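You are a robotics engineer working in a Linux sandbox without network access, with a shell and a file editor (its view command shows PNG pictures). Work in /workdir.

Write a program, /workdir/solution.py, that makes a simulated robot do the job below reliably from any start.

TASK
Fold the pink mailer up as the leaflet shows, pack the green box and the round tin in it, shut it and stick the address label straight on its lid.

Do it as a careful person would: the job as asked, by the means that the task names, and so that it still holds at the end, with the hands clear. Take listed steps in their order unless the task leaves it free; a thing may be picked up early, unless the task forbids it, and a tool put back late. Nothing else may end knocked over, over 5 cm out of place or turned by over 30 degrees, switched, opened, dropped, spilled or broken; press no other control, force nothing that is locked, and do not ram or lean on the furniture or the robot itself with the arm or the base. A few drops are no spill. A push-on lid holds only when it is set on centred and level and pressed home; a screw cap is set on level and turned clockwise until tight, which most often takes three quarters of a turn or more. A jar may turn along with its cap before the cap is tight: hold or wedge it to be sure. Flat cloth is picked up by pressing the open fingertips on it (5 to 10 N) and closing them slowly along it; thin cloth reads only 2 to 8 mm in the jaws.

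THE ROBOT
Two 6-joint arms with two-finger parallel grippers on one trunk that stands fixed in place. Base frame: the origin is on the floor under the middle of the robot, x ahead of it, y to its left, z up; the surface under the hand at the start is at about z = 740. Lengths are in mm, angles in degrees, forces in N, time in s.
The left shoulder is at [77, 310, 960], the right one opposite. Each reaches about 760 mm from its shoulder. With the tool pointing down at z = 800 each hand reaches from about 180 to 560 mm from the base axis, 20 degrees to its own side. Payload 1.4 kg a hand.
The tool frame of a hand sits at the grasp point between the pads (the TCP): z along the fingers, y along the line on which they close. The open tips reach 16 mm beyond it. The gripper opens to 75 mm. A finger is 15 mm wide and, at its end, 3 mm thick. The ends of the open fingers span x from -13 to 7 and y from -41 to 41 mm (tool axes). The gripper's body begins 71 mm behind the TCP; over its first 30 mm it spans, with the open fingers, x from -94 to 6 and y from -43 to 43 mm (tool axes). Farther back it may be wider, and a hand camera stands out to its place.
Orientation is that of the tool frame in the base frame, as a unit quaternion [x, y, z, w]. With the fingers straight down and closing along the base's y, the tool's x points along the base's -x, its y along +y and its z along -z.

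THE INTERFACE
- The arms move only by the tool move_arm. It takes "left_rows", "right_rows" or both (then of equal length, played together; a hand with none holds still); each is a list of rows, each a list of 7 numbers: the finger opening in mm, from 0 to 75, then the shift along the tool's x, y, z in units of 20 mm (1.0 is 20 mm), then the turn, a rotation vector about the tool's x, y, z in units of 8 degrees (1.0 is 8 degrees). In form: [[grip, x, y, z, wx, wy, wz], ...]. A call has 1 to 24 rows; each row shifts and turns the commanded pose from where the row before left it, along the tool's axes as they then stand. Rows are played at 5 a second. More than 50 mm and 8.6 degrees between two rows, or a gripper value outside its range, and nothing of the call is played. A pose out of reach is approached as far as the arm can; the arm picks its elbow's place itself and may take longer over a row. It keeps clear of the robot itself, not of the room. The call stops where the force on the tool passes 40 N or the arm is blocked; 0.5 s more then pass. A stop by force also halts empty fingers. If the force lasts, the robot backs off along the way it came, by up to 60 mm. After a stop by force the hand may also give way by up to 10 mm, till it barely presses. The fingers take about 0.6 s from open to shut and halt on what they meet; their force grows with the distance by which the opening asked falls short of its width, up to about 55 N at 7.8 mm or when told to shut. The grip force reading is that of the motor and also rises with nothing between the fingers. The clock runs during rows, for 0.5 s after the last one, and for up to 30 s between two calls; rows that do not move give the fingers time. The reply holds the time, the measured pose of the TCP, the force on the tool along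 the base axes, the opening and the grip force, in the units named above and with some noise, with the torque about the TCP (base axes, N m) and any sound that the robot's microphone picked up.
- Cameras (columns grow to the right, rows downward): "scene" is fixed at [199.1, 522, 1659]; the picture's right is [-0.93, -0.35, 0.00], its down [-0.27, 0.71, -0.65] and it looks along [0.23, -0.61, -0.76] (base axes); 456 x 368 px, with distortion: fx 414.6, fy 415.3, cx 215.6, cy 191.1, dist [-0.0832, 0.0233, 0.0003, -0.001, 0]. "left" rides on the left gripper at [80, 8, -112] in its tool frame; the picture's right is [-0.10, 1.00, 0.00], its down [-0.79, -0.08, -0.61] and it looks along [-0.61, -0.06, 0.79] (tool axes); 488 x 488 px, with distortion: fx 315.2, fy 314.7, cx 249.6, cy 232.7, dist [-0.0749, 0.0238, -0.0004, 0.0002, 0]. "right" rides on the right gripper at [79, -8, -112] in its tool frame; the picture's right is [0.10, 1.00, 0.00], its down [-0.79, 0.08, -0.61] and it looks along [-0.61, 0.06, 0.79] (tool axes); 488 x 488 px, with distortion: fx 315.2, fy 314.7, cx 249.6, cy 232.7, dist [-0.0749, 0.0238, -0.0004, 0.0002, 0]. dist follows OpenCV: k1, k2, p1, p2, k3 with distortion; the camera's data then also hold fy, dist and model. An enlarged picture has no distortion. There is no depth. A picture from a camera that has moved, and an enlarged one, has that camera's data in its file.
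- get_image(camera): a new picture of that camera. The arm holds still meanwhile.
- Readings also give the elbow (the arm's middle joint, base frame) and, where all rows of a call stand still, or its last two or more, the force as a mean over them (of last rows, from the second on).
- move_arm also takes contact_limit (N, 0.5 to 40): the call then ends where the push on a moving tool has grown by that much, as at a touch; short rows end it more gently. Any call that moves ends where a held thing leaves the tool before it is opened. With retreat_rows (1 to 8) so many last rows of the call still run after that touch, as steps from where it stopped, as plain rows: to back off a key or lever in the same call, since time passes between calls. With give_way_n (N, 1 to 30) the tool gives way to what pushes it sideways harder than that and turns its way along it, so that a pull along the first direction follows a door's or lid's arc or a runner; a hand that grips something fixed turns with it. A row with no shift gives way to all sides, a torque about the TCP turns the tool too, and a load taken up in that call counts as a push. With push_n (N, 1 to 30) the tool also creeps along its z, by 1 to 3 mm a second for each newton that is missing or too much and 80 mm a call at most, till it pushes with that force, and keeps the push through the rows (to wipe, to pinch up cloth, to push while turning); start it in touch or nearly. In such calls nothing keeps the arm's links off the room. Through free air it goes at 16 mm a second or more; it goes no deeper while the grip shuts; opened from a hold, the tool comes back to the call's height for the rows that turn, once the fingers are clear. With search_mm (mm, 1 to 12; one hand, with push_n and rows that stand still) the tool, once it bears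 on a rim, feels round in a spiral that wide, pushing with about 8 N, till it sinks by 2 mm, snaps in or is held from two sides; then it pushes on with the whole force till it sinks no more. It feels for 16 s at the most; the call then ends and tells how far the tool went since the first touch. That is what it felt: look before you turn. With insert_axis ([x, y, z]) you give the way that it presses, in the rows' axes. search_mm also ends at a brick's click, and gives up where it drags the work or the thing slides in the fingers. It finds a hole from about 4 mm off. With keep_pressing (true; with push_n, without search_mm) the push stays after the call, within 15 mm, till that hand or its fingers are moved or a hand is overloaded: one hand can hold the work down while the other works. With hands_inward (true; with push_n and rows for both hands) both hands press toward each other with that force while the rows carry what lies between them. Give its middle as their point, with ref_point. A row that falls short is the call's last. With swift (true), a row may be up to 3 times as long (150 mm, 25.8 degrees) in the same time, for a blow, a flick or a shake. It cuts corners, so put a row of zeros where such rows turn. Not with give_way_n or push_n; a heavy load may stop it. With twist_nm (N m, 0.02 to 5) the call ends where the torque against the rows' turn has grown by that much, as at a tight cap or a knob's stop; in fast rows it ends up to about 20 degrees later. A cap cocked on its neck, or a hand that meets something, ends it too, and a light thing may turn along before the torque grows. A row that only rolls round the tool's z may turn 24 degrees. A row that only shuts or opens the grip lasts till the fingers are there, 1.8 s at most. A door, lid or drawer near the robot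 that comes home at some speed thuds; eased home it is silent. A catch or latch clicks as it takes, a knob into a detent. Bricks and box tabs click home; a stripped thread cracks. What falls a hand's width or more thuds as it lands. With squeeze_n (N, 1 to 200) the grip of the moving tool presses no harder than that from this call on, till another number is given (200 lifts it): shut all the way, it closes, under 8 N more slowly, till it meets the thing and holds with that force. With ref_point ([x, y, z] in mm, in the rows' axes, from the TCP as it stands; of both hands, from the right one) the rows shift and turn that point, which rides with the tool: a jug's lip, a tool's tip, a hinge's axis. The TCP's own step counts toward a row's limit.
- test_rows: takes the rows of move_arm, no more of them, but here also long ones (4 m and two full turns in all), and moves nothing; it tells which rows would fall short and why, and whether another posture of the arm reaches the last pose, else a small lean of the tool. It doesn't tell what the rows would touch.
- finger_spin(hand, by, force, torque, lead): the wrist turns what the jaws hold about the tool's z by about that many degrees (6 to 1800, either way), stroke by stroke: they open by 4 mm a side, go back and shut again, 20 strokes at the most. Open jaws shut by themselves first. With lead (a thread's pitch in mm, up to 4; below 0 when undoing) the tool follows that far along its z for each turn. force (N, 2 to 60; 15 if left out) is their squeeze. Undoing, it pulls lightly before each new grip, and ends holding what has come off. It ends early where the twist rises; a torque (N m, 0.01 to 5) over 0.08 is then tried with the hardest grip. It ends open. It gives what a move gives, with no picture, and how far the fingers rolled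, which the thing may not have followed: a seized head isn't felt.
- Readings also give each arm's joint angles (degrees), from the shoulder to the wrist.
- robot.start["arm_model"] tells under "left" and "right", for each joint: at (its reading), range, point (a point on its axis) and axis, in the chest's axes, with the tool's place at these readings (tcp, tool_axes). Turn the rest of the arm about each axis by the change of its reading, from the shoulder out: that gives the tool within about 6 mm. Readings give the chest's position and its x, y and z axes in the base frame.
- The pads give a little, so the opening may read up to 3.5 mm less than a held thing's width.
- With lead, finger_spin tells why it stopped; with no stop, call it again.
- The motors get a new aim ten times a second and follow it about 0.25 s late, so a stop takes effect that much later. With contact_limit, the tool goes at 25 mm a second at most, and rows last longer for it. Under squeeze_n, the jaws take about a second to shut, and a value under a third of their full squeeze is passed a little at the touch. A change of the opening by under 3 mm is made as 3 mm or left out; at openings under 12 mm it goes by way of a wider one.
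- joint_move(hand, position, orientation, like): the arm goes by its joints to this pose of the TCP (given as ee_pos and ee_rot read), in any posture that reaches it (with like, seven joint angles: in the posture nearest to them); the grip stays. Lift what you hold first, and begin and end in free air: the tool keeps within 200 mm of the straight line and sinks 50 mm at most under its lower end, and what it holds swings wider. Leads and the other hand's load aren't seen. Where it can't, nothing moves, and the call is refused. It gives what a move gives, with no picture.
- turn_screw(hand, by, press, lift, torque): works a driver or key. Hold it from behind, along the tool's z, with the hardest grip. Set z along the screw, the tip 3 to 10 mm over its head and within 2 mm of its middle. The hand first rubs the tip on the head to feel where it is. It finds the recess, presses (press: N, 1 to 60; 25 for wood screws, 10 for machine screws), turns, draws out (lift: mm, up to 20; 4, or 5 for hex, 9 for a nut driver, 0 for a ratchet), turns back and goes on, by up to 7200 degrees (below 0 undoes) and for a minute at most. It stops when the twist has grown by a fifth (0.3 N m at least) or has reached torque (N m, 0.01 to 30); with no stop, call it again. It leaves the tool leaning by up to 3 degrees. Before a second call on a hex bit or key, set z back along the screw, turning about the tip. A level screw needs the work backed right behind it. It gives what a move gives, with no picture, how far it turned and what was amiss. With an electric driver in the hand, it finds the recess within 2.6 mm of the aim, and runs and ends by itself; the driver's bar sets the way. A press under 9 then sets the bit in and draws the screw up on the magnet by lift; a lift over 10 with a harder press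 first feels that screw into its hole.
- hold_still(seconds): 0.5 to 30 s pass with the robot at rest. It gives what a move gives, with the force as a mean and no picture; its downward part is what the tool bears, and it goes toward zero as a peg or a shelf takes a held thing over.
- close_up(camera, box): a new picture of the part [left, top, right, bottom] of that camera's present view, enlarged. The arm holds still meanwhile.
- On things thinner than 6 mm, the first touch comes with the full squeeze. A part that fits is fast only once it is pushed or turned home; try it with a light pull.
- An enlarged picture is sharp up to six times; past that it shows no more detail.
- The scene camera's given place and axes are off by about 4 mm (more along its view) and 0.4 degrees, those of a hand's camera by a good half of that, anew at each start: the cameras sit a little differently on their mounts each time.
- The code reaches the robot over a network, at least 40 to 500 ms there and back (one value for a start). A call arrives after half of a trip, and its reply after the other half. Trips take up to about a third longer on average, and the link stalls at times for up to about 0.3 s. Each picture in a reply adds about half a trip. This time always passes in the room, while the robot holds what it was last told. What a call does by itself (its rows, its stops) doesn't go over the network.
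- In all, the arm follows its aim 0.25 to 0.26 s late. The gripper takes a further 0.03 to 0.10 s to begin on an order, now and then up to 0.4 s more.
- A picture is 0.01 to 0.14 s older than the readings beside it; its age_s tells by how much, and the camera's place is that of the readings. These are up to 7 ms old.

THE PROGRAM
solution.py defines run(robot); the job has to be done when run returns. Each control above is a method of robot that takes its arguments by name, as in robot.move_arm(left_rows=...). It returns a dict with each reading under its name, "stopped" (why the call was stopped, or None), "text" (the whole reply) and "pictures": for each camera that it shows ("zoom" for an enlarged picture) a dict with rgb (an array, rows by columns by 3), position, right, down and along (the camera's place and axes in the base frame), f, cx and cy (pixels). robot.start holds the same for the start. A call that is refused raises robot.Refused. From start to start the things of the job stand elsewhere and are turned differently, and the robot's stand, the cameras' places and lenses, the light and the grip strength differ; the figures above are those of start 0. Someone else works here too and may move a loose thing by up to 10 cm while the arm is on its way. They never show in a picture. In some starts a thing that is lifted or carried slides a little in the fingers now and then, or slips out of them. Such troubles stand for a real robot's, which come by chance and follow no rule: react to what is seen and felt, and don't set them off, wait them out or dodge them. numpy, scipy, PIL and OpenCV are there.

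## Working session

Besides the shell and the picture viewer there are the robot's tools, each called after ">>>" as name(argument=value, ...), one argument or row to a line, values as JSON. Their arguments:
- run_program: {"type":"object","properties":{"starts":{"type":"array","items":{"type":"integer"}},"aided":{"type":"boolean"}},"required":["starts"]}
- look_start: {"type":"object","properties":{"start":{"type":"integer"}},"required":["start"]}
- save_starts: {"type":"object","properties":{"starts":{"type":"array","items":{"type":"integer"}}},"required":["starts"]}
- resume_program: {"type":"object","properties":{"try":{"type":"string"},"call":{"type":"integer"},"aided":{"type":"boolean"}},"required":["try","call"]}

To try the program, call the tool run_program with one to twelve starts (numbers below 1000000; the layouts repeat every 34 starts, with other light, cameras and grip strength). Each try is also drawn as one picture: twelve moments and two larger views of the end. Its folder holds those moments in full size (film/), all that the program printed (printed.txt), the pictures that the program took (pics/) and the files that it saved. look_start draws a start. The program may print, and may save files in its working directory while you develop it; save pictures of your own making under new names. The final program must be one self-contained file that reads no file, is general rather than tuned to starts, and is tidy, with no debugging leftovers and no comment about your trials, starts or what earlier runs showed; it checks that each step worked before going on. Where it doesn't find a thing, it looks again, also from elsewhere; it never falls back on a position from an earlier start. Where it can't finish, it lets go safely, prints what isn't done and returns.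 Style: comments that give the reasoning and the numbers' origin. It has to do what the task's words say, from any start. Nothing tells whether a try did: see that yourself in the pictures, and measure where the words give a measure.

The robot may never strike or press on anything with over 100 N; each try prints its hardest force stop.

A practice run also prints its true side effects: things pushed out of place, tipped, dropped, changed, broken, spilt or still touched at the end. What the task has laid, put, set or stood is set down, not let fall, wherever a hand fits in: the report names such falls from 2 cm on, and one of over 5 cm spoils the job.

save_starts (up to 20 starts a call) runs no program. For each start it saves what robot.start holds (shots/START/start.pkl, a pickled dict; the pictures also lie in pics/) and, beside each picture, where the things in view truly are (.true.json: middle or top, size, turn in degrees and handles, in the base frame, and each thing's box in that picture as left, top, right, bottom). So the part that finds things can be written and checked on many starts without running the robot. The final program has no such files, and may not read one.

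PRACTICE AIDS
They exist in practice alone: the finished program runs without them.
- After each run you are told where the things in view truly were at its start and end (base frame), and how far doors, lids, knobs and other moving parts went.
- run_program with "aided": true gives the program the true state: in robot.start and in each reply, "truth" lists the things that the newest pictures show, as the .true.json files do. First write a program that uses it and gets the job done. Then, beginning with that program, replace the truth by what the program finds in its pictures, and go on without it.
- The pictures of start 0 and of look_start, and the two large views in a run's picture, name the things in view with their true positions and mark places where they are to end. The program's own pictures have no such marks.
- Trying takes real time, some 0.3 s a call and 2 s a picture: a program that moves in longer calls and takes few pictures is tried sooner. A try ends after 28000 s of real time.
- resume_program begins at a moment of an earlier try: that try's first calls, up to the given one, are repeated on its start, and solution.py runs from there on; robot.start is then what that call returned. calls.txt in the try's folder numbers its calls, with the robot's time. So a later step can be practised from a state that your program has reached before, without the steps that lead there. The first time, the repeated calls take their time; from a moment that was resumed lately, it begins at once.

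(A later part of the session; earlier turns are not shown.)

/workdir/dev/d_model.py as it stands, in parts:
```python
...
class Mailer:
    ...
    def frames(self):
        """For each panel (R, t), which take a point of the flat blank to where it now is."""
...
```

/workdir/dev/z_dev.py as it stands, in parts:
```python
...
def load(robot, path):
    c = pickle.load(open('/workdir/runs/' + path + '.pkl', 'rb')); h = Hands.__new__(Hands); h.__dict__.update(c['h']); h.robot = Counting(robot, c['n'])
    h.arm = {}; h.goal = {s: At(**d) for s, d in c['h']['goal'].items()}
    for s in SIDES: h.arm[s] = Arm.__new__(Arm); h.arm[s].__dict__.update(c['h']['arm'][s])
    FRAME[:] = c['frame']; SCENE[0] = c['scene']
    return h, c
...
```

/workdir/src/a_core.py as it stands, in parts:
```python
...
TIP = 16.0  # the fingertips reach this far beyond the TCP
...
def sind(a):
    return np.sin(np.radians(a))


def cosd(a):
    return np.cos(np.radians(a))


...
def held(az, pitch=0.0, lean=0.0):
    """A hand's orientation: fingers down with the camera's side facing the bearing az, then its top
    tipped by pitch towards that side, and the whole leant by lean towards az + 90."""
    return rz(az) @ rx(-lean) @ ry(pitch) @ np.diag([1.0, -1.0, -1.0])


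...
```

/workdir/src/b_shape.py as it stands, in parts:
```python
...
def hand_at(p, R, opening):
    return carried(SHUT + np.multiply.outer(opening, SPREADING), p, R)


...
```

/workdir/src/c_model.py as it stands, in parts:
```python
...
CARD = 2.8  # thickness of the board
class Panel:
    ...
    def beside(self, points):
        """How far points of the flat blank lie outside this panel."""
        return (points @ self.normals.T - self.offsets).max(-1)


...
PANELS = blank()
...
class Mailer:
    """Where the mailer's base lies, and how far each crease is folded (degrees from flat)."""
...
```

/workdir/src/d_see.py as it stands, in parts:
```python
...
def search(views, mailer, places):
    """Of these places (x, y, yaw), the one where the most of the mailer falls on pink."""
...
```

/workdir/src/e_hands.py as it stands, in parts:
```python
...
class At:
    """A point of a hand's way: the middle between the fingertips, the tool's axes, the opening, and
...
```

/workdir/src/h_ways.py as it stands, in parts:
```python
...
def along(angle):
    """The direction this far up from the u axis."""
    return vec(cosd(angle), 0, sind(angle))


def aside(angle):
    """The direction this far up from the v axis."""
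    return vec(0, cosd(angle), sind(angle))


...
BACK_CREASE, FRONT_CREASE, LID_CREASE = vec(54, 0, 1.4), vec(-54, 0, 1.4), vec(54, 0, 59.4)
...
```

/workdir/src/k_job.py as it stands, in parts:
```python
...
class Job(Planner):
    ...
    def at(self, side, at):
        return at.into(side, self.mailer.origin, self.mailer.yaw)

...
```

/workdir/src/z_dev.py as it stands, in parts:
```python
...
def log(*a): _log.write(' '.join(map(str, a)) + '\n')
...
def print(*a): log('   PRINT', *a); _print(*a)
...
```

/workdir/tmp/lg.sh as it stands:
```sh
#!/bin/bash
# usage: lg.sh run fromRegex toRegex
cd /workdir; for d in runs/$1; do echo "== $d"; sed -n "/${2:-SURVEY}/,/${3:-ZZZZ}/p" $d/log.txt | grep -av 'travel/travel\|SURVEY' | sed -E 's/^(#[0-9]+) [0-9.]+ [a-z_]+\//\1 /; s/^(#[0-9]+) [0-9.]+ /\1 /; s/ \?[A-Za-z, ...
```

>>> resume_program(
  try="106_start312",
  call=232,
  aided=true,
)

```text
start 312: the program ran to its end; ended at 462 s after 70 calls; force stops 0; side effects: none; picture: runs/107_start312/film.png
truly, at the start (base frame, mm): pink mailer middle [361.0, 15.0, 741.0], turned -102.0 degrees; green box middle [520.0, 198.0, 749.0], turned -87.0 degrees; pink mailer inside top [365.0, 15.0, 743.0], turned -102.0 degrees; round tin middle [606.0, 348.0, 748.0], turned -98.0 degrees; address label middle [531.0, -266.0, 815.0], turned -78.0 degrees; pink mailer right front ear middle [258.0, -74.0, 741.0], turned to -0.0 degrees (shut 90.0, open 0.0); pink mailer right outer wall middle [336.0, -100.0, 741.0], turned to -0.0 degrees (shut 90.0, open 0.0); pink mailer front wall middle [280.0, 32.0, 741.0], turned to 0.0 degrees (shut 90.0, open 0.0); pink mailer right wall top middle [330.0, -131.0, 741.0], turned to 0.0 degrees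 (shut 90.0, open 0.0); pink mailer right inner wall middle [323.0, -162.0, 741.0], turned to 0.0 degrees (shut 90.0, open 0.0); pink mailer right back ear middle [418.0, -108.0, 741.0], turned to 0.0 degrees (shut 90.0, open 0.0); pink mailer left front ear middle [303.0, 138.0, 741.0], turned to -0.0 degrees (shut 90.0, open 0.0); pink mailer back wall middle [442.0, -2.0, 741.0], turned to -0.0 degrees (shut 90.0, open 0.0); pink mailer left outer wall middle [385.0, 130.0, 741.0], turned to -0.0 degrees (shut 90.0, open 0.0); pink mailer left wall top middle [391.0, 162.0, 741.0], turned to 0.0 degrees (shut 90.0, open 0.0); pink mailer left inner wall middle [398.0, 193.0, 741.0], turned to 0.0 degrees (shut 90.0, open 0.0)
truly, at the end (base frame, mm): pink mailer middle [362.0, -23.0, 741.0], turned -85.0 degrees; green box middle [521.0, 200.0, 749.0], turned -86.0 degrees; pink mailer inside top [366.0, -23.0, 743.0], turned -85.0 degrees; round tin middle [606.0, 348.0, 748.0], turned -98.0 degrees; address label middle [531.0, -266.0, 815.0], turned -78.0 degrees; pink mailer left lid wing middle [419.0, 80.0, 852.0], turned to 8.6 degrees (shut 90.0, open 0.0); pink mailer tuck flap middle [439.0, -17.0, 928.0], turned to -0.8 degrees (shut 90.0, open 0.0); pink mailer lid middle [430.0, -18.0, 851.0], turned to 1.4 degrees (shut 90.0, open 0.0); pink mailer left back ear middle [390.0, 61.0, 772.0], turned to 98.7 degrees (shut 90.0, open 0.0); pink mailer left front ear middle [320.0, 59.0, 772.0], turned to 89.0 degrees (shut 90.0, open 0.0); pink mailer left outer wall middle [352.0, 94.0, 742.0], turned to 0.3 degrees (shut 90.0, open 0.0); pink mailer left wall top middle [350.0, 126.0, 742.0], turned to -0.0 degrees (shut 90.0, open 0.0); pink mailer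 back wall middle [420.0, -18.0, 770.0], turned to 82.0 degrees (shut 90.0, open 0.0); pink mailer left inner wall middle [347.0, 158.0, 742.0], turned to -0.0 degrees (shut 90.0, open 0.0); pink mailer right inner wall middle [370.0, -122.0, 804.0], turned to 69.5 degrees (shut 90.0, open 0.0); pink mailer front wall middle [303.0, -28.0, 770.0], turned to 81.1 degrees (shut 90.0, open 0.0)
truly, parts that move: pink mailer right front ear turns from 90 (shut) to 0 (open) degrees: -0 at the start, -3.6 to 152 on the way, 88.7 at the end; pink mailer right outer wall turns from 90 (shut) to 0 (open) degrees: -0 at the start, -1.8 to 93.4 on the way, 50.4 at the end; pink mailer front wall turns from 90 (shut) to 0 (open) degrees: 0 at the start, 0 to 136.5 on the way, 81.1 at the end; pink mailer right wall top turns from 90 (shut) to 0 (open) degrees: 0 at the start, -0.5 to 72.8 on the way, 37.4 at the end; pink mailer right inner wall turns from 90 (shut) to 0 (open) degrees: 0 at the start, -3.2 to 117.3 on the way, 69.5 at the end; pink mailer right back ear turns from 90 (shut) to 0 (open) degrees: 0 at the start, -11.2 to 166.8 on the way, 89.5 at the end; pink mailer left front ear turns from 90 (shut) to 0 (open) degrees: -0 at the start, -3.6 to 149.7 on the way, 89 at the end; pink mailer back wall turns from 90 (shut) to 0 (open) degrees: -0 at the start, -0 to 87.5 on the way, 82 at the end
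```

```bash
cd /workdir; W=200 tmp/lg.sh "107*312" RESUME | cut -c1-170
```

```text
== runs/107_start312
RESUME /workdir/runs/106_start312/ck5 0.0
 PLAN [372.2 -26 2.8] -> [372.2 -26 2.8] cost 1 () 0.0s
#234 let_go L8 at [-58.7 94.1 109.3] d [0.1 -0.4 -2.5] r [-0.2 -0.2 0 ] F [-5.2 0.5 -1.9] w 35.5 
#237 LOOK l sup 0.83 err [2 0 0] {Rw: 6} moved [0 -1 0] true [371.8 -26.6 2.6] tilt 0 Lfe=89 Lbe=99 Lw=11 Rfe=89 Rbe=98 Ro=42 Rt=23 | 0.2s
#239 mv L4 at [110.1 61.9 112.2] d [0.4 -0.1 0.6] r [-0.1 -0.1 0 ] F [-8.4 2.1 1.3] w 60.1 
#240 mv L3 at [72.8 61.9 119.2] d [-2 -0.1 -0.4] r [-0.3 0.4 -0.1] F [1.3 0.3 -0.1] w 2.1 g 56 
#241 mv L3 at [72.2 64 117.2] d [-2.7 2 -2.4] r [0.4 0.6 -0.1] F [3.3 -0.3 7.9] w 2.1 g 56 
#244 LOOK r sup 0.80 err [1 -1 0] {Lfe: -91} moved [-4 0 0] true [369.8 -26.6 2.6] tilt 0 F=81 B=78 lid=1 tuck=1 Lfe=89 Lbe=99 Lw=5 | 0.8s
#246 mv R15 at [-20.5 -66.5 68.7] d [-0.5 4.3 4.5] r [1.5 0.1 0.9] F [-1.6 -4.2 -0.2] w 47.3 
#247 mv L3 at [53.2 65.5 119.7] d [3.4 3.5 -1.6] r [0.4 -1 -0.1] F [7.7 0.3 4.9] w 2.1 g 56 
 >> [368.8 -24.6 2.6] tilt 0 F=80 lid=8 tuck=1 Lbe=99 Lw=5 Rfe=103 Rbe=122 Ro=92 Rt=50 Ri=8
#251 mv R9 at [-18.1 -73.2 15.8] d [1.9 0.8 1.8] r [0 -0.1 0.1] F [-4.3 -1.1 2.8] w 31.3 
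#252 mv R4 at [-17.2 -83.8 17.3] d [-0.2 1.2 1.3] r [-0.2 0.2 -0.1] F [-1.9 -1.8 1.1] w 8.5 g 46 
 >> [368.8 -24.6 2.6] tilt 1 F=82 B=86 lid=8 tuck=-1 Lbe=99 Lw=5 Rfe=90 Rbe=90 Ro=90 Rt=68 Ri=112
#256 mv R2 at [-14.2 -79 28.2] d [2.8 6 0.2] r [1 -0.4 0.3] F [-0.4 -0.8 -1.5] w 21.8 
#257 mv R4 at [-14.7 -83.9 27.8] d [2.3 1.1 -0.2] r [0.3 -0.5 0 ] F [1.4 0.6 -0.8] w 8.5 
 >> [368.8 -24.6 3.6] tilt 0 F=82 B=86 lid=7 tuck=-1 Lbe=99 Lw=5 Rfe=90 Ro=90 Rt=65 Ri=115
#261 mv R7 at [-16.1 -84.9 25.5] d [0.9 0.1 4.5] r [-0.1 -0.3 0.2] F [-0.5 0.1 17.4] w 8.5 
 >> [368.8 -24.6 3.6] tilt 0 F=82 B=86 lid=7 tuck=-1 Lbe=99 Lw=5 Rfe=90 Ro=90 Rt=65 Ri=114
#265 mv R5 at [-21 -87.3 22.3] d [-4 -2.3 1.3] r [-0.7 0.6 0.4] F [0 1.4 25.4] w 8.5 
 >> [368.8 -24.6 3.6] tilt 0 F=82 B=86 lid=7 tuck=-1 Lbe=99 Lw=5 Rfe=90 Ro=90 Rt=66 Ri=114
#269 mv R8 at [-29.7 -87.4 7.4] d [-12.7 -2.4 -8.6] r [-0.5 2.8 0.1] F [-0.5 0.9 -1.2] w 13.0 
#270 mv R3 at [-17.4 -81.2 28 ] d [-0.4 3.8 0 ] r [0.8 0.2 0.1] F [0.3 1 -2.2] w 22.1 
#271 mv R4 at [-18.1 -86.1 27.4] d [-1.1 -1.1 -0.6] r [0 0.3 0.2] F [1.2 1.2 0.6] w 8.7 
 >> [368.8 -26.6 3.6] tilt 0 F=82 B=87 lid=6 tuck=-1 Lbe=99 Lw=4 Rfe=90 Ro=90 Rt=63 Ri=116
#275 mv R7 at [-20.2 -85.7 25 ] d [-3.2 -0.7 4 ] r [-0.3 0.5 0.4] F [-4.1 -2.1 17.9] w 8.7 
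 >> [368.8 -26.6 3.6] tilt 0 F=82 lid=5 tuck=-1 Lbe=99 Lw=4 Rfe=90 Rbe=90 Ro=90 Rt=64 Ri=116
#279 mv R5 at [-24.7 -88.5 20.9] d [-7.7 -3.5 -0.1] r [-1 1.3 0.5] F [0.1 -0.1 24.2] w 8.8 
 >> [368.8 -26.6 3.6] tilt 0 F=82 lid=5 tuck=-1 Lbe=99 Lw=4 Rfe=90 Rbe=90 Ro=90 Rt=65 Ri=115
#283 mv R8 at [-28.1 -87.6 8.9] d [-11.1 -2.6 -7.1] r [-0.5 2.1 0.1] F [-3 -2.1 1.7] w 12.9 
#284 mv R3 at [-17.6 -82.3 28.2] d [-0.6 2.7 0.2] r [0.7 0 -0.2] F [0.9 1.4 -0.9] w 22.1 
#285 mv R4 at [-17.9 -84.7 28.6] d [-0.9 0.3 0.6] r [-0.4 0.1 0.1] F [-2.4 -0.6 0.9] w 9.2 
 >> [368.8 -26.6 3.6] tilt 0 F=82 B=88 lid=5 tuck=-1 Lbe=99 Lw=4 Rfe=90 Ro=90 Rt=62 Ri=117
#289 mv R7 at [-31.1 -87.7 6.5] d [-14.1 -2.7 -14.5] r [-0.4 2.8 0.3] F [3.2 2.2 4.7] w 9.4 
 >> [367.8 -26.5 3.6] tilt 0 F=82 B=87 lid=5 tuck=-1 Lbe=99 Lw=4 Rfe=90 Rbe=90 Ro=90 Rt=65 Ri=115
#293 mv R5 at [-35.4 -88.5 1.9] d [-18.4 -3.5 -19.1] r [-0.5 3.7 0.4] F [2.4 3.2 10 ] w 9.4 
 >> [367.8 -26.5 3.6] tilt 0 F=82 B=87 lid=5 tuck=-1 Lbe=99 Lw=4 Rfe=90 Rbe=90 Ro=90 Rt=65 Ri=115
#297 mv R8 at [-31.7 -89 5.1] d [-14.7 -4 -10.9] r [-0.6 3.1 0.1] F [-0.3 1.3 -3 ] w 14.4 
#298 mv R5 at [-23.6 -85.8 89.7] d [-0.6 -0.8 -0.3] r [-0.3 0 -0.2] F [-0.4 -1.1 -2.8] w 26.3 
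#299 let_go L9 at [48.4 118.5 192.5] d [0.6 -0.1 -0.3] r [0.1 -0.3 0 ] F [-0.9 -0.6 -1.7] w 36.1 
#302 LOOK r sup 0.75 err [1 0 0] {Lfe: -92, Ri: -15} moved [-4 0 2] true [366.8 -27.5 4.6] tilt 0 F=81 B=82 lid=1 tuck=-1 Lfe=89 Lbe=99 Lw=9 Ri=70 | 3.8s
```

```bash
cd /workdir; cat > tmp/seat.py <<'E'
import glob,re,sys
for f in sorted(glob.glob('runs/*/log.txt')):
    n=int(f[5:8])
    if n<int(sys.argv[1]): continue
    L=open(f,errors='ignore').read().split('\n'); cur=None; F=None; B=None; be={}
    for l in L:
        m=re.search(r' F=(\d+)',l)
        if m and 'LOOK' in l: F=m[1]
        if 'seat_tabs' in l and re.search(r'seat_tabs [RL][57] ',l):
            side=re.search(r'seat_tabs ([RL])',l)[1]
            if cur is None: cur=[side,F,[],False]
            z=re.search(r'at \[\s*\S+\s+\S+\s+(\S+)\s*\]',l)[1]; fz=re.search(r'F \[\s*\S+\s+\S+\s+(\S+)\s*\]',l)[1]; w=re.search(r' w (\S+)',l)[1]
            cur[2].append(f'{float(z):.0f}/{float(fz):.0f}/{w}'+('*' if clk else '')); clk=False
        elif 'click' in l: clk=True
        elif 'LOOK' in l or '=====' in l:
            if cur: print(f[5:17],cur[0],'F',cur[1],' '.join(cur[2]),'CLICK-LATE' if clk else ''); cur=None
            clk=False
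E
python3 tmp/seat.py 99
```

```text
099_start218 R F 86 30/0/12.8 21/12/13.4 28/1/8.8 26/19/8.8 27/-0/8.8* 
099_start218 L F 89 26/0/9.2 7/10/9.4* 
101_start243 R F 88 43/2/8.2 
101_start252 R F 88 25/19/8.6 24/24/8.6 
101_start252 L F 89 27/16/8.4 23/23/8.4 
101_start252 L F 89 24/16/9.1* 
101_start264 R F 87 25/18/9.0 21/24/9.0 CLICK-LATE
101_start264 L F 89 26/19/9.0 22/25/9.0 CLICK-LATE
101_start268 R F 85 20/13/9.2* 
101_start268 L F 89 25/17/8.7 21/24/8.7 CLICK-LATE
105_start274 R F 84 25/16/9.4* 
105_start277 R F 84 24/16/9.2* 
105_start281 R F 84 4/5/6.8 -1/19/6.8 0/10/6.8 -1/19/6.8 1/10/8.3 -1/19/7.9 
105_start287 R F 83 25/16/8.7 22/22/9.0 24/15/8.7 20/24/8.7 26/14/8.7 23/24/8.7 CLICK-LATE
105_start299 R F 85 18/12/9.3* 
105_start303 R F 85 25/17/9.2* 
105_start303 L F 90 25/17/9.2* 
106_start306 R F 84 20/14/31.3 16/22/31.3 20/16/31.0 17/22/31.0 19/16/30.2 18/23/30.2 
106_start308 R F 83 16/9/9.4 2/13/9.2* 
106_start308 L F 89 27/22/8.7 27/23/8.7 CLICK-LATE
106_start310 R F 84 25/20/8.5 21/24/8.5 27/18/8.7 23/26/8.7 27/20/8.5 22/26/8.5 CLICK-LATE
106_start310 L F 89 23/17/8.7 20/24/8.7 CLICK-LATE
106_start312 R F 81 24/18/8.5 22/23/8.5 23/15/8.8 14/17/9.0 16/12/9.4 2/10/9.2 
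106_start312 R F 81 19/10/9.0 8/11/9.1 26/15/8.8 15/18/9.2 21/13/9.0 20/0/8.3 
106_start312 R F 81 16/8/9.2 3/8/9.2 24/13/8.8 14/14/9.0 14/6/9.2 2/7/9.2 
106_start315 R F 83 29/-1/8.1 21/24/8.1 
106_start316 R F 85 26/16/9.2 16/20/9.4* 
106_start316 L F 89 27/16/9.2* 
106_start321 R F 86 23/15/9.4* 
106_start321 L F 89 26/20/8.6 25/23/8.6 CLICK-LATE
106_start325 R F 85 24/17/8.8 22/22/9.0 CLICK-LATE
106_start325 L F 89 23/16/9.4* 
106_start336 R F 85 23/14/9.5* 
106_start336 L F 89 23/18/8.8 20/26/8.8 26/17/9.0 21/24/9.0* 
```

```bash
cd /workdir; for s in 306 312 315 339 308 316 321 325 310 333 311 336; do echo -n "== $s"; sed -n '/ck1 /,/ck6 /p' runs/106_start$s/log.txt | grep -a 'LOOK\|=====\|>>' | sed -E 's/.*(===== ck[0-9]+).*/\1/; s/.*tilt [0-9]+ //; s/\?.*//' | awk '{ if ($1=="=====") printf(" | %s ",$2); else { for(i=1;i<=NF;i++) if ($i ~ /^(F)=/) printf("%s ",substr($i,3))} }' | cut -c1-200; echo; done; W=170 tmp/lg.sh "106*312" ck1 ck2;  W=170 tmp/lg.sh "106*321" ck1 ck2 | tail -12
```

```text
== 306 | ck1 1 21 134 141 84  | ck2 88 88 88  | ck3 87 87 87  | ck4 87 87  | ck5 83 83 84 84 84 84  | FAILED 

== 312 | ck1 1 12 111 136 81  | ck2 88 89 88 88 88 88  | ck3 88 87 87 87  | ck4 87 88  | ck5 81 81 81 81 81 81  | FAILED 

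== 315 | ck1 1 16 135 142 84  | ck2 88 88 88  | ck3 84 87 88 88  | ck4 88 88  | ck5 83 80 80 80  | FAILED 

== 339 | ck1 1 22 134 141 84  | ck2 88 88 88  | ck3 88 88 89  | ck4 88 88  | ck5 84 84 84 84 84 84  | FAILED 

== 308 | ck1 1 22 133 140 83  | ck2 88 88 88  | ck3 88 88 88  | ck4 88 88  | ck5 83  | ck6 

== 316 | ck1 1 16 135 143 85  | ck2 88 89 89  | ck3 87 87 87  | ck4 85 88 88  | ck5 85  | ck6 

== 321 | ck1 1 12 135 145 86  | ck2 88 89 88 88 88 88  | ck3 88 89 89  | ck4 88 88  | ck5 86 88  | ck6 

== 325 | ck1 1 12 134 143 85  | ck2 85 85 85 77 77 88 88 88  | ck3 88 88 88 88  | ck4 88 88  | ck5 85  | ck6 

== 310 | ck1 1 18 135 142 84  | ck2 88 88 88  | ck3 88 89 88  | ck4 88 88  | ck5 84  | ck6 

== 333 | ck1 1 15 135 143 85  | ck2 88 89 89  | ck3 88 88 88  | ck4 87 88  | ck5  | FAILED 

== 311 | ck1 1 18 134 140 83  | ck2 88 88 88  | ck3 88 88  | ck4 87 83 84 88 83  | FAILED 

== 336 | ck1 1 15 135 142 84  | ck2 88 89 89  | ck3 88 89 89  | ck4 88 88  | ck5 85  | ck6 

== runs/106_start312
#100 ===== ck1 @98 raising the front wall
 PLAN [378 -19.2 -6.4] -> [400 -55 -16] cost 4 () 0.6s
 PLAN [378 -19.2 -6.4] -> [406 -20 16] cost 5 () 0.6s
#103 hold_lid R4 at [86 -61.5 119.6] d [-0.2 0.5 0.6] r [-0.1 0 -0.1] F [5.6 -0.4 -0.2] w 61.0 
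#104 hold_lid R3 at [75.7 -61.3 120.5] d [0.9 0.7 0.9] r [0.1 -0.4 0 ] F [4.1 1.4 -0.5] w 2.1 g 56 
#105 raise_front R2 at [69.3 -63.8 131.9] d [-1.4 -1.8 -3.3] r [-0.6 0.4 0 ] F [3.9 0.4 -0.9] w 2.1 g 56 
#106 raise_front R6 at [95.8 -63.1 154.7] d [0.5 -1.1 -0.8] r [-0.7 -0.7 0.1] F [-3.3 -0.4 -0.9] w 2.1 g 56 
#107 >> [398.5 -58.8 -15.4] tilt 2 B=72 Lw=9
#109 raise_front L7 at [-52.8 33.9 32.4] d [1.1 -1.1 -0.8] r [-0.1 0.1 0 ] F [-3 0.6 0.1] 
#110 raise_front R5 at [93.1 -62.9 113.9] d [-2.3 -0.9 -0.2] r [-0.1 0.7 -0.1] F [0.4 -1.3 0.5] w 50.1 
#111 >> [395.6 -56.8 -16.4] tilt 15 F=1 B=79
#112 let_go R7 at [107.5 -117.6 182.9] d [-1.4 1 1.1] r [0.4 0.5 0 ] F [-11 -0.9 -3.2] w 50.1 
#114 hold_base R3 at [23.7 -56 20.6] d [1.7 2 3.3] r [0.4 0.1 0.3] F [-0.8 -2.1 1.5] w 37.1 
#115 hold_base R11 at [20.8 -59.2 4.5] d [-1.2 -1.2 1.2] r [-0.4 0.3 -0.4] F [0.4 -1 24.7] w 36.9 
#116 >> [395.6 -55.8 -17.4] tilt 8 F=12 B=46
#117 raise_front L22 at [-2 43.7 28.5] d [4.7 8.7 -0.3] r [1.9 -1.1 0.1] F [-13.6 3.3 4.5] w 35.5 
#118 >> [422.6 -55.9 -32.4] tilt 0 F=111 B=52
#119 raise_front L5 at [7.8 41.9 21.4] d [14.5 6.9 -7.4] r [1.9 -3.5 -0.3] F [-6 0.5 9.4] w 35.6 
#121 >> [422.6 -55.9 -32.4] tilt 0 F=136 B=52 Lfe=-4 Rfe=-4
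#122 raise_front L16 at [-51.4 33.7 93 ] d [-0.3 -1.3 1.9] r [0 0 0] F [-0.3 0.2 -2.4] w 44.3 
#123 let_go R15 at [25 -110.4 80.1] d [3 1.2 2.4] r [0.1 -0.6 -0.1] F [3.5 1.8 -0.8] w 37.1 
#126 LOOK l sup 0.92 err [1 -1 0] {} moved [16 1 -16] true [422.6 -55.9 -32.4] tilt 0 F=81 B=61 | 0.8s
#126 ===== ck2 @124 folding the left ears in
#436 lay_label R8 at [-68.9 2.5 72.5] d [0.1 2.5 -2 ] r [0.2 0.4 0.2] F [1.4 -0.6 -2.4] w 12.0 
#437 lay_label L11 at [14.6 87.9 151.8] d [0.6 -2.1 3.3] r [-0.1 0.3 -0.3] F [-4.2 -0.6 -1.1] w 25.6 
#438 lay_label R2 at [-73.6 1.1 103.8] d [1.4 1.1 0.3] r [0.3 0 -0.2] F [-0.7 -5.2 -0.5] w 12.0 
#442 LOOK l sup 0.68 err [3 -3 1] {} moved [-2 1 -1] true [343.6 49.7 -7.2] tilt 0 F=89 B=91 lid=91 tuck=88 Lo=90 Lt=80 Li=99 Lw=90 Rfe=90 Ro=90 Rt=84 Ri=95 Rw=90 | 0.9s
 LABEL [2 -1 0]
#442 ===== ck15 @440 pressing the label down
 LABEL [2 -1 0]
#449 press_label L128 at [-13.1 -17.8 63.7] d [0.9 3.2 -1.8] r [1 -0.4 -0.1] F [-0.1 -0.4 -1.6] w 39.6 
#450 press_label L3 at [0.4 0.8 126.5] d [-1.6 1.8 -2 ] r [0.1 0 -0.1] F [1 -1.6 -3.4] w 25.6 
#453 LOOK l sup 0.76 err [4 -1 2] {} moved [9 -7 -2] true [354.7 39.8 -8.2] tilt 0 F=89 B=91 lid=91 tuck=88 Lo=90 Lt=80 Li=99 Lw=90 Rfe=90 Ro=90 Rt=84 Ri=95 Rw=90 | 0.2s
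 LABEL [0 -2 0]
#453 ===== END @451 cpu 41
```

```bash
cd /workdir; grep -n 'pressing_front(\|before_front(136\|against(136' runs/101_start252/solution.py runs/099_start218/solution.py | cut -c1-200; for r in 101_start243 101_start252 101_start264 101_start268 099_start218 106_start321 106_start308 106_start310; do W=170 tmp/lg.sh "$r" 'ck1 ' 'ck2 ' | grep -a 'raise_front [LR][5-9] \|>>\|LOOK\|==' | tail -5 | grep -av ck2; done
```

```text
runs/101_start252/solution.py:1413:def pressing_front(force):
runs/101_start252/solution.py:1414:    at = before_front(136, 0)
runs/101_start252/solution.py:1420:    work = [before_front(30, 0).off(-28, 0, 0, out=out) for out in (50, 0)] + [pressing_front(28)]
runs/101_start252/solution.py:1782:        self.move(side, [against(angle) for angle in np.arange(start, 134, 5)] + [against(136)], 60)
runs/101_start252/solution.py:1788:            self.move(side, [pressing_front(force)] * 2)
runs/099_start218/solution.py:1407:def pressing_front(force):
runs/099_start218/solution.py:1408:    at = before_front(136, 0)
runs/099_start218/solution.py:1414:    work = [before_front(30, 0).off(-28, 0, 0, out=out) for out in (50, 0)] + [pressing_front(28)]
runs/099_start218/solution.py:1763:        self.move(side, [against(angle) for angle in np.arange(start, 134, 5)] + [against(136)], 60)
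runs/099_start218/solution.py:1769:            self.move(side, [pressing_front(force)] * 2)
#133 >> [380.8 -107.5 -32.3] tilt 0 F=140 B=69 Lfe=-12 Rfe=-12
#135 >> [380.8 -107.5 -32.3] tilt 0 F=144 B=69 Lfe=-20 Rfe=-20
#137 >> [380.8 -107.5 -32.3] tilt 0 F=147 B=69 Lfe=-28 Rfe=-28
#142 LOOK l sup 0.92 err [1 -1 0] {} moved [3 -1 -5] true [380.8 -107.5 -32.3] tilt 0 F=87 B=68 tuck=1 Rfe=-13 | 0.3s
#122 >> [403.9 -51.5 -19 ] tilt 0 F=141 B=69 Lfe=-14 Rfe=-14
#124 >> [403.9 -51.5 -19 ] tilt 0 F=144 B=69 Lfe=-22 Rfe=-22
#126 >> [403.9 -51.5 -19 ] tilt 0 F=148 B=69 Lfe=-30 Rfe=-30
#131 LOOK l sup 0.94 err [-1 -1 -1] {} moved [5 5 -3] true [403.9 -51.5 -19 ] tilt 0 F=88 B=69 Rfe=-14 | 0.3s
#151 >> [401.3 -21.4 18.4] tilt 0 F=144 B=68 Lfe=-20 Lw=7 Rfe=-20
#153 >> [401.3 -21.4 18.4] tilt 0 F=147 B=68 Lfe=-28 Lw=7 Rfe=-28
#155 >> [401.3 -21.4 18.4] tilt 0 F=152 B=68 Lfe=-48 Lw=7 Rfe=-48
#160 LOOK r sup 0.94 err [1 1 0] {Rw: 6} moved [3 -3 2] true [401.3 -21.4 18.4] tilt 0 F=90 B=67 Lfe=-24 Lw=7 | 0.4s
#157 >> [400.9 -137.5 -30.5] tilt 0 F=137 B=62 Lfe=-5 Rfe=-5
#159 >> [400.9 -137.5 -30.5] tilt 0 F=141 B=62 Lfe=-12 Rfe=-12
#161 >> [400.9 -137.5 -30.5] tilt 0 F=143 B=62 Lfe=-17 Rfe=-17
#166 LOOK l sup 0.92 err [0 -1 1] {} moved [6 1 -9] true [401.9 -137.5 -30.5] tilt 0 F=85 B=62 tuck=1 Rfe=-4 | 0.4s
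== runs/099_start218
#122 >> [403.6 119.5 22.8] tilt 0 F=135 B=68 Lw=10
#123 raise_front R5 at [11.8 -34.6 27.9] d [18.5 0.4 -0.9] r [0 -4.1 -0.1] F [-3.3 0.9 9 ] w 35.6 
#125 >> [403.6 119.5 22.8] tilt 0 F=145 B=68 Lfe=-23 Lw=10 Rfe=-23
#130 LOOK r sup 0.93 err [-1 1 1] {} moved [8 0 4] true [404.7 118.5 22.8] tilt 0 F=86 B=68 tuck=1 Lfe=-10 Lw=10 | 0.3s
#144 >> [413.2 18.1 -28.7] tilt 0 F=133 B=67
#145 raise_front L5 at [7.1 31.1 27.1] d [13.8 -3.9 -1.7] r [-0.8 -3.5 -0.4] F [-6.2 -1.4 11.1] w 36.5 
#147 >> [413.2 18.1 -29.7] tilt 0 F=140 B=67 Lfe=-11 Rfe=-11
#152 LOOK l sup 0.92 err [-1 -2 1] {} moved [13 -1 -11] true [413.2 18.1 -29.7] tilt 0 F=83 B=67 tuck=1 Ri=1 | 0.9s
#118 >> [408.2 -32.5 -21.7] tilt 0 F=135 B=64
#119 raise_front L5 at [0.7 32.1 25.6] d [7.4 -2.9 -3.2] r [-0.4 -2.1 -0.2] F [-4.2 -0.8 11 ] w 36.6 
#121 >> [408.2 -32.5 -22.7] tilt 0 F=142 B=64 Lfe=-16 Rfe=-16
#126 LOOK l sup 0.93 err [1 -1 0] {} moved [3 1 -7] true [408.2 -32.5 -22.7] tilt 0 F=84 B=64 tuck=1 Lw=8 Rfe=-3 | 0.2s
```

```bash
cd /workdir; sed -n 1,80p src/a_core.py | grep -n -A12 'def held'; cat > tmp/t.py <<'E'
exec(open('tmp/load.py').read())
def pgap(m,name,sp):
    R,t=m.frames[name]; p=(sp[...,:3]-t)@R
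    g=np.hypot(np.maximum(PANELS[name].beside(p),0),p[...,2]-CARD/2)-sp[...,3]-CARD/2
    k=g.argmin(); return g[k], p[k,2]-CARD/2, k
def bf(mailer,angle,gap=0,reach=38,pitch=46,lean0=5,az=90):
    lean=np.interp(angle,[0,70],[lean0,0]); wall=mailer.folds['back']
    root=BACK_CREASE+10*along(wall)+[0,85,0]; face=along(wall+90); R=held(az,pitch,lean)
    out, way = face * sind(angle) + aside(0) * cosd(angle), face * cosd(angle) - aside(0) * sind(angle)
    tip = root + reach * out - (gap + np.interp(angle, [0, 45], [3.9, 6.4])) * way
    return At((*tip[:2], max(tip[2], 12)), R, 0)
def sp(at): return hand_at(at.tip-TIP*at.R[:,2],at.R,0.)
print(held(90,46,5).round(2))
for B in (64,72):
  m=Mailer((0,0,0),np.eye(3),{'back':B,'front':88,'left wing':8})
  for kw in (dict(),dict(reach=44),dict(pitch=50),dict(lean0=-5),dict(lean0=-12),dict(az=110),dict(az=110,lean0=-5,pitch=50)):
    ats=[bf(m,-8,11,**(kw|dict(reach=73))),bf(m,-8,11,**(kw|dict(reach=55))),bf(m,-8,11,**kw),bf(m,2,**kw),bf(m,15,**kw),bf(m,35,**kw),bf(m,60,**kw),bf(m,100,**kw),bf(m,155,**kw)]
    print(B,kw,'wing',' '.join('%.0f(%.0f)'%pgap(m,'left wing',sp(a))[:2] for a in ats),'| ear',' '.join('%.0f'%pgap(m,'left back ear',sp(a))[0] for a in ats[:4]),'| low %.0f'%min((sp(a)[40:,2]-sp(a)[40:,3]).min() for a in ats))
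E
python3 tmp/t.py
```

```text
[[ 0.06  1.    0.06]
 [ 0.69 -0.   -0.72]
 [-0.72  0.09 -0.69]]
64 {} wing 21(15) 10(20) 2(13) 16(26) 20(22) 25(31) 30(33) 27(36) 5(16) | ear 18 1 -3 -4 | low 26
64 {'reach': 44} wing 21(15) 10(20) 4(12) 18(26) 23(32) 31(34) 36(38) 33(42) 7(19) | ear 18 1 -3 -4 | low 26
64 {'pitch': 50} wing 27(14) 14(18) 6(11) 18(25) 23(29) 29(29) 32(31) 28(34) 6(13) | ear 20 2 -3 -4 | low 15
64 {'lean0': -5} wing 15(-2) -2(2) -9(1) -4(5) 4(14) 17(22) 27(31) 27(36) 5(16) | ear 19 5 -2 -4 | low 26
64 {'lean0': -12} wing 17(7) 1(-11) -6(-6) -6(4) -6(2) 10(21) 26(29) 27(36) 5(16) | ear 20 8 1 -4 | low 25
64 {'az': 110} wing 21(14) 10(19) 8(20) 22(29) 26(34) 34(43) 42(53) 45(56) 28(40) | ear 16 0 -4 -4 | low 26
64 {'az': 110, 'lean0': -5, 'pitch': 50} wing 29(19) 12(3) -2(7) 12(21) 19(29) 31(33) 42(51) 47(56) 28(39) | ear 20 4 -3 -3 | low 15
72 {} wing 15(-2) -2(3) -9(2) -1(8) 3(14) 11(22) 15(26) 16(24) -5(6) | ear 19 4 -1 -3 | low 26
72 {'reach': 44} wing 15(-2) -2(3) -7(6) 3(8) 8(14) 15(25) 21(31) 21(30) -3(9) | ear 19 4 0 -3 | low 26
72 {'pitch': 50} wing 22(-3) 5(2) -6(6) 5(7) 8(12) 13(21) 18(24) 17(29) -2(10) | ear 21 4 -0 -4 | low 15
72 {'lean0': -5} wing 15(2) 0(7) -4(-8) -8(5) -6(-4) -0(11) 13(23) 16(24) -5(6) | ear 21 8 4 -4 | low 26
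72 {'lean0': -12} wing 15(-10) -2(-5) -12(-1) -5(-8) -9(4) -8(4) 11(21) 16(24) -5(6) | ear 23 12 7 -4 | low 25
72 {'az': 110} wing 16(-2) -1(2) -6(5) 6(11) 11(17) 17(26) 24(36) 32(43) 16(29) | ear 17 3 -1 -3 | low 26
72 {'az': 110, 'lean0': -5, 'pitch': 50} wing 22(3) 6(8) -2(-10) -1(6) 6(15) 18(29) 25(34) 33(45) 17(29) | ear 22 8 -0 -3 | low 15
```

```bash
cd /workdir; W=170 tmp/lg.sh "106*333" 'ck2 ' 'ck3 ' | head -24;  W=170 tmp/lg.sh "106*339" 'ck3 ' 'ck5 ' | head -60; W=200 tmp/lg.sh "106*311" 'ck3 ' 'ck4 ' | head -30
```

```text
== runs/106_start333
#137 ===== ck2 @135 folding the left ears in
 PLAN [418 96.1 22.6] -> [402 112.5 7 ] cost 3 () 0.6s
#140 hold_front R4 at [-58.4 -44.7 37.3] d [0.7 0.3 0.3] r [0 -0.1 0.2] F [2.8 -0.6 0.2] w 30.1 
#141 hold_front R5 at [-55 -46.4 35.8] d [0.3 -1.4 -1.6] r [-0.4 0.2 0 ] F [-0.4 0.5 5.1] w 2.5 g 52 
#142 shift R2 at [-53.9 -46.5 36.9] d [1.4 -1.5 -2.4] r [-0.2 -0.2 0.2] F [-0.2 0.2 -1.5] w 2.5 g 52 
#143 shift R5 at [-55.1 -44.9 38.7] d [0.2 0.1 -0.7] r [-0.1 -0.5 0.2] F [1.8 0.9 -0.2] w 2.5 g 53 
#144 carry R2 at [-57.6 -47.2 34.9] d [-2.4 -2.2 -2.4] r [-0.8 0 0 ] F [-1.9 -2.8 6.4] w 2.5 g 53 
#147 LOOK l sup 0.82 err [10 2 -1] {B: 10, lid: -8, Lo: -17, Rbe: 7} moved [-1 -3 1] true [401.1 109.9 7.5] tilt 0 F=88 B=72 Lfe=-5 Lw=8 Rfe=-5 | 0.3s
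#149 sweep L2 at [75.6 155.9 33.8] d [-0.6 -0.6 -0.2] r [0.2 0 0 ] F [-0.5 -0.2 2 ] w 0.0 
#150 sweep L3 at [86.5 130.9 21 ] d [13.2 9.3 9 ] r [-0.5 -1.8 1.9] F [0.7 7.6 3.3] w 0.0 
#151 sweep L11 at [45.4 52.2 18.9] d [11.6 -1 4.5] r [-0.3 -1.8 0 ] F [-4.3 2.9 1.5] w 0.0 
#153 sweep L13 at [24.8 166.4 91.4] d [0.8 -0.4 0.6] r [0.1 -0.1 -0.2] F [-0.2 -2.1 -2.5] w 0.0 
#156 LOOK l sup 0.75 err [11 0 0] {B: 12, lid: -9, Rbe: 7} moved [-9 -5 -1] true [402.1 106.9 5.5] tilt 0 F=89 B=63 Lfe=-5 Lbe=98 Rfe=-5 | 0.5s
#158 sweep L2 at [-88.8 151.8 34 ] d [-2.4 -0.5 -2.3] r [0 0.6 -0.1] F [0.4 0.5 2.6] w 0.0 
#159 sweep L3 at [-79.3 117.7 14.5] d [-1.3 -0.6 0 ] r [-0.5 0.2 -0.1] F [-2.5 1.3 1.5] w 0.0 
#160 sweep L11 at [-35.8 56.3 17 ] d [-10.6 -3.7 0.6] r [-0.8 1.9 -0.2] F [-4.9 2.7 1.4] w 0.0 
#162 sweep L12 at [-22.9 166.9 91.5] d [-0.1 0 0 ] r [0.2 0.1 0.1] F [0.4 -0.5 -3.1] w 0.0 
#165 LOOK l sup 0.75 err [4 0 -1] {} moved [-10 0 0] true [403.1 107 5.5] tilt 0 F=89 B=63 Lfe=86 Lbe=98 Rfe=-5 | 0.9s
#165 ===== ck3 @163 folding ears in
== runs/106_start339
#174 ===== ck3 @172 folding ears in
 PLAN [374.4 12.3 -14.1] -> [324 112.5 0 ] cost 12 () 0.6s
#175 let_go R8 at [-59.8 -98.8 110.6] d [-2.6 -4.2 -1.2] r [-0.3 0.3 -0.2] F [-0.5 0.5 -2.4] w 35.6 
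#178 hold_front L4 at [-56.6 46.2 35.6] d [-0.1 1.2 -1.7] r [0.1 0.4 0 ] F [1.1 0.8 2.5] w 30.4 
#179 hold_front L5 at [-56.5 48 34.9] d [-1.2 3 -2.5] r [0.6 0.4 0.2] F [-1.2 0.9 4.1] w 2.3 g 56 
#180 shift L2 at [-53.6 45.6 38.9] d [1.7 0.6 -0.5] r [0.1 -0.4 -0.2] F [4.2 0.9 -1 ] w 2.3 g 55 
#181 shift L9 at [-54.4 46.5 39.8] d [0.9 1.5 0.4] r [0.4 -0.7 -0.4] F [0.6 -0.9 -0.7] w 2.3 g 55 
#182 carry L2 at [-58.9 48.2 35.4] d [-3.7 3.2 -1.9] r [0.9 0.5 -0.2] F [-0.7 1.4 7.5] w 2.3 g 55 
#185 LOOK r sup 0.82 err [1 -2 0] {} moved [-2 3 0] true [322.3 115.4 -0.2] tilt 0 F=88 B=68 Lfe=92 Lbe=95 | 0.5s
#187 sweep R2 at [78.4 -157.7 32.4] d [-0.2 -1.7 -1.6] r [-0.1 0.2 -0.3] F [-0.5 -0.1 1.6] w 0.0 
#188 sweep R3 at [79.3 -122.5 13.8] d [4.1 -1.3 1.8] r [0 -0.1 -0.3] F [-2.2 -2.2 2 ] w 0.0 
#189 sweep R11 at [58 -49 32.2] d [20.7 4.3 13.6] r [2.1 -3.8 -0.9] F [-2.6 -3.4 2.3] w 0.0 
#191 sweep R13 at [30.5 -167.2 99.8] d [2.5 -0.4 2.7] r [0.2 -0.1 -0.1] F [-0.4 1.4 -3.3] w 0.0 
#194 LOOK r sup 0.88 err [0 0 0] {} moved [2 5 2] true [325.3 118.4 1.8] tilt 0 F=88 B=62 Lfe=92 Lbe=95 Rbe=88 | 1.3s
#196 sweep R2 at [-81.9 -155 34.1] d [-0.3 -0.6 -2.3] r [0 0 -0.1] F [-0.9 -0.9 3.1] w 0.0 
#197 sweep R3 at [-73.3 -118.6 15 ] d [2.3 1.3 0.4] r [-0.3 0 0 ] F [-2.2 -2.5 1.4] w 0.0 
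#198 sweep R11 at [-32.1 -59.1 17.9] d [-6.9 0.9 1.5] r [0.3 1.4 0.4] F [-5 -4.3 2.3] w 0.0 
#200 sweep R12 at [-22.6 -166.6 90.5] d [0.2 0.2 -1 ] r [0 -0.2 0.1] F [0.1 -0.8 -1.5] w 0.0 
#203 LOOK r sup 0.89 err [-1 0 0] {} moved [0 0 0] true [325.3 118.4 1.8] tilt 0 F=89 B=62 Lfe=92 Lbe=95 Rfe=89 Rbe=88 | 0.5s
#203 ===== ck4 @201 bending flap
 PLAN [324.7 118.2 1.7] -> [354 104.5 3 ] cost 1 () 1.0s
#205 shift L2 at [-56.4 45.7 39 ] d [-1.1 0.7 -0.3] r [0.1 -0.2 0 ] F [-4.2 -1.7 1.6] w 2.3 g 55 
#206 shift L5 at [-56.2 46.3 38.5] d [-1 1.3 -0.9] r [0.2 -0.2 -0.1] F [-1.7 1.7 1.6] w 2.3 g 55 
#207 carry L2 at [-57.8 48.8 35.2] d [-2.6 3.8 -2.2] r [1.1 0.2 0.1] F [3.4 2.5 4 ] w 2.3 g 55 
#210 LOOK r sup 0.93 err [1 -2 0] {} moved [0 4 1] true [354.3 108.3 3.8] tilt 0 F=88 B=64 Lfe=92 Lbe=95 Rfe=89 Rbe=88 | 0.3s
#212 bend_side R3 at [-28.1 -209.4 31 ] d [-2.1 -0.6 -0.9] r [0.1 0.1 0.2] F [-0.8 0.1 2.4] w 55.4 
#213 bend_side L2 at [-54.4 43.6 70.2] d [1.2 0.1 -0.2] r [0.1 0.1 0 ] F [-1.5 0.1 -2.7] w 2.3 g 54 
#214 bend_side R4 at [-22.8 -173.9 26.1] d [3.2 -3.2 -1.8] r [-0.7 -0.1 -0.6] F [2.5 -3 -2.9] w 55.4 
#215 bend_side L6 at [-56.8 46.9 35.2] d [-1.1 3.4 -2.2] r [0.8 0.3 0.3] F [1.9 -1.5 2.9] w 2.3 g 55 
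#216 bend_side R8 at [-23.3 -116.9 62.4] d [2.7 2.1 4 ] r [0.4 -0.8 0.3] F [-1.2 -2.6 0.9] w 40.9 
#217 bend_side R1 at [-26.3 -133 49.3] d [1.7 -0.5 3.7] r [0.2 -1.1 0 ] F [1.9 0.5 -2 ] w 13.9 
#218 grasp R4 at [-28 -133.7 47.3] d [0 -1.2 1.7] r [0 -0.4 -0.1] F [0 -0.4 -0.3] w 2.3 g 29 
#219 bend_side R15 at [-30.3 -85 67.8] d [-2.3 3.3 3.9] r [1.1 0.4 0 ] F [-2 -8.1 0.3] w 2.3 g 29 
#220 bend_side R8 at [-53 -139.8 122.6] d [-0.6 1.5 3 ] r [0.1 -0.3 0.3] F [2.1 0.6 -0.8] w 30.0 
#223 LOOK r sup 0.94 err [1 -1 1] {lid: -5} moved [0 1 -1] true [355.3 107.3 2.8] tilt 0 F=88 B=65 Lfe=92 Lbe=95 Rfe=89 Rbe=88 | 0.3s
#223 ===== ck5 @221 rolling wall
== runs/106_start311
#180 ===== ck3 @178 folding ears in
 PLAN [409 -14.7 -19.3] -> [364 8 -16] cost 4 () 0.6s
#181 let_go R8 at [-57.5 -95.2 111.8] d [-1.9 0.8 0 ] r [0.3 0.1 -0.1] F [1.2 2.2 -1 ] w 35.7 
#184 hold_front L4 at [-57.3 44.6 38.6] d [-0.7 -0.4 1.3] r [0.4 0 0 ] F [0.2 0.5 2.8] w 29.7 
#185 hold_front L5 at [-55.6 45.5 36.4] d [-0.4 0.5 -1 ] r [0.2 0.1 -0.2] F [-2.6 -0.7 4.7] w 2.4 g 51 
#186 shift L2 at [-54.1 44.4 38.6] d [1.1 -0.6 -0.8] r [-0.1 -0.2 -0.2] F [-6 0.5 -0.4] w 2.4 g 51 
#187 shift L6 at [-54.1 46.6 39.7] d [1.1 1.6 0.3] r [0 -0.4 -0.1] F [1.5 0.7 -0.8] w 2.4 g 51 
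#188 carry L2 at [-56.1 46.7 36.7] d [-0.9 1.7 -0.7] r [0.3 0.1 0 ] F [2.2 2 8.2] w 2.4 g 51 
#191 LOOK r sup 0.79 err [0 -1 1] {Rfe: 110} moved [0 3 0] true [363.8 11.3 -16.2] tilt 0 F=88 B=68 Lfe=93 Lbe=90 Lw=7 | 0.5s
#193 sweep R2 at [76.8 -155.9 33.5] d [-1.9 0.1 -0.5] r [-0.3 0.3 0 ] F [0.2 0 2.6] w 0.0 
#194 sweep R3 at [79.1 -122 14 ] d [3.8 -0.8 2 ] r [-0.1 -0.4 -0.3] F [-1.8 -3.4 1.7] w 0.0 
#195 sweep R11 at [48.5 -49.1 25.1] d [10.6 4.2 5.8] r [1 -2 -0.4] F [-2.8 -2.2 1.5] w 0.0 
#197 sweep R13 at [30.2 -165.3 99.8] d [1.4 1.6 1.6] r [0 -0.3 -0.3] F [0.4 0.4 -2.1] w 0.0 
#200 LOOK r sup 0.81 err [0 -1 0] {Rfe: 110} moved [0 1 0] true [363.8 11.3 -15.2] tilt 0 F=88 B=67 lid=-2 Lfe=93 Lbe=90 Lw=8 Rbe=97 | 0.2s
#200 ===== ck4 @198 bending flap
```

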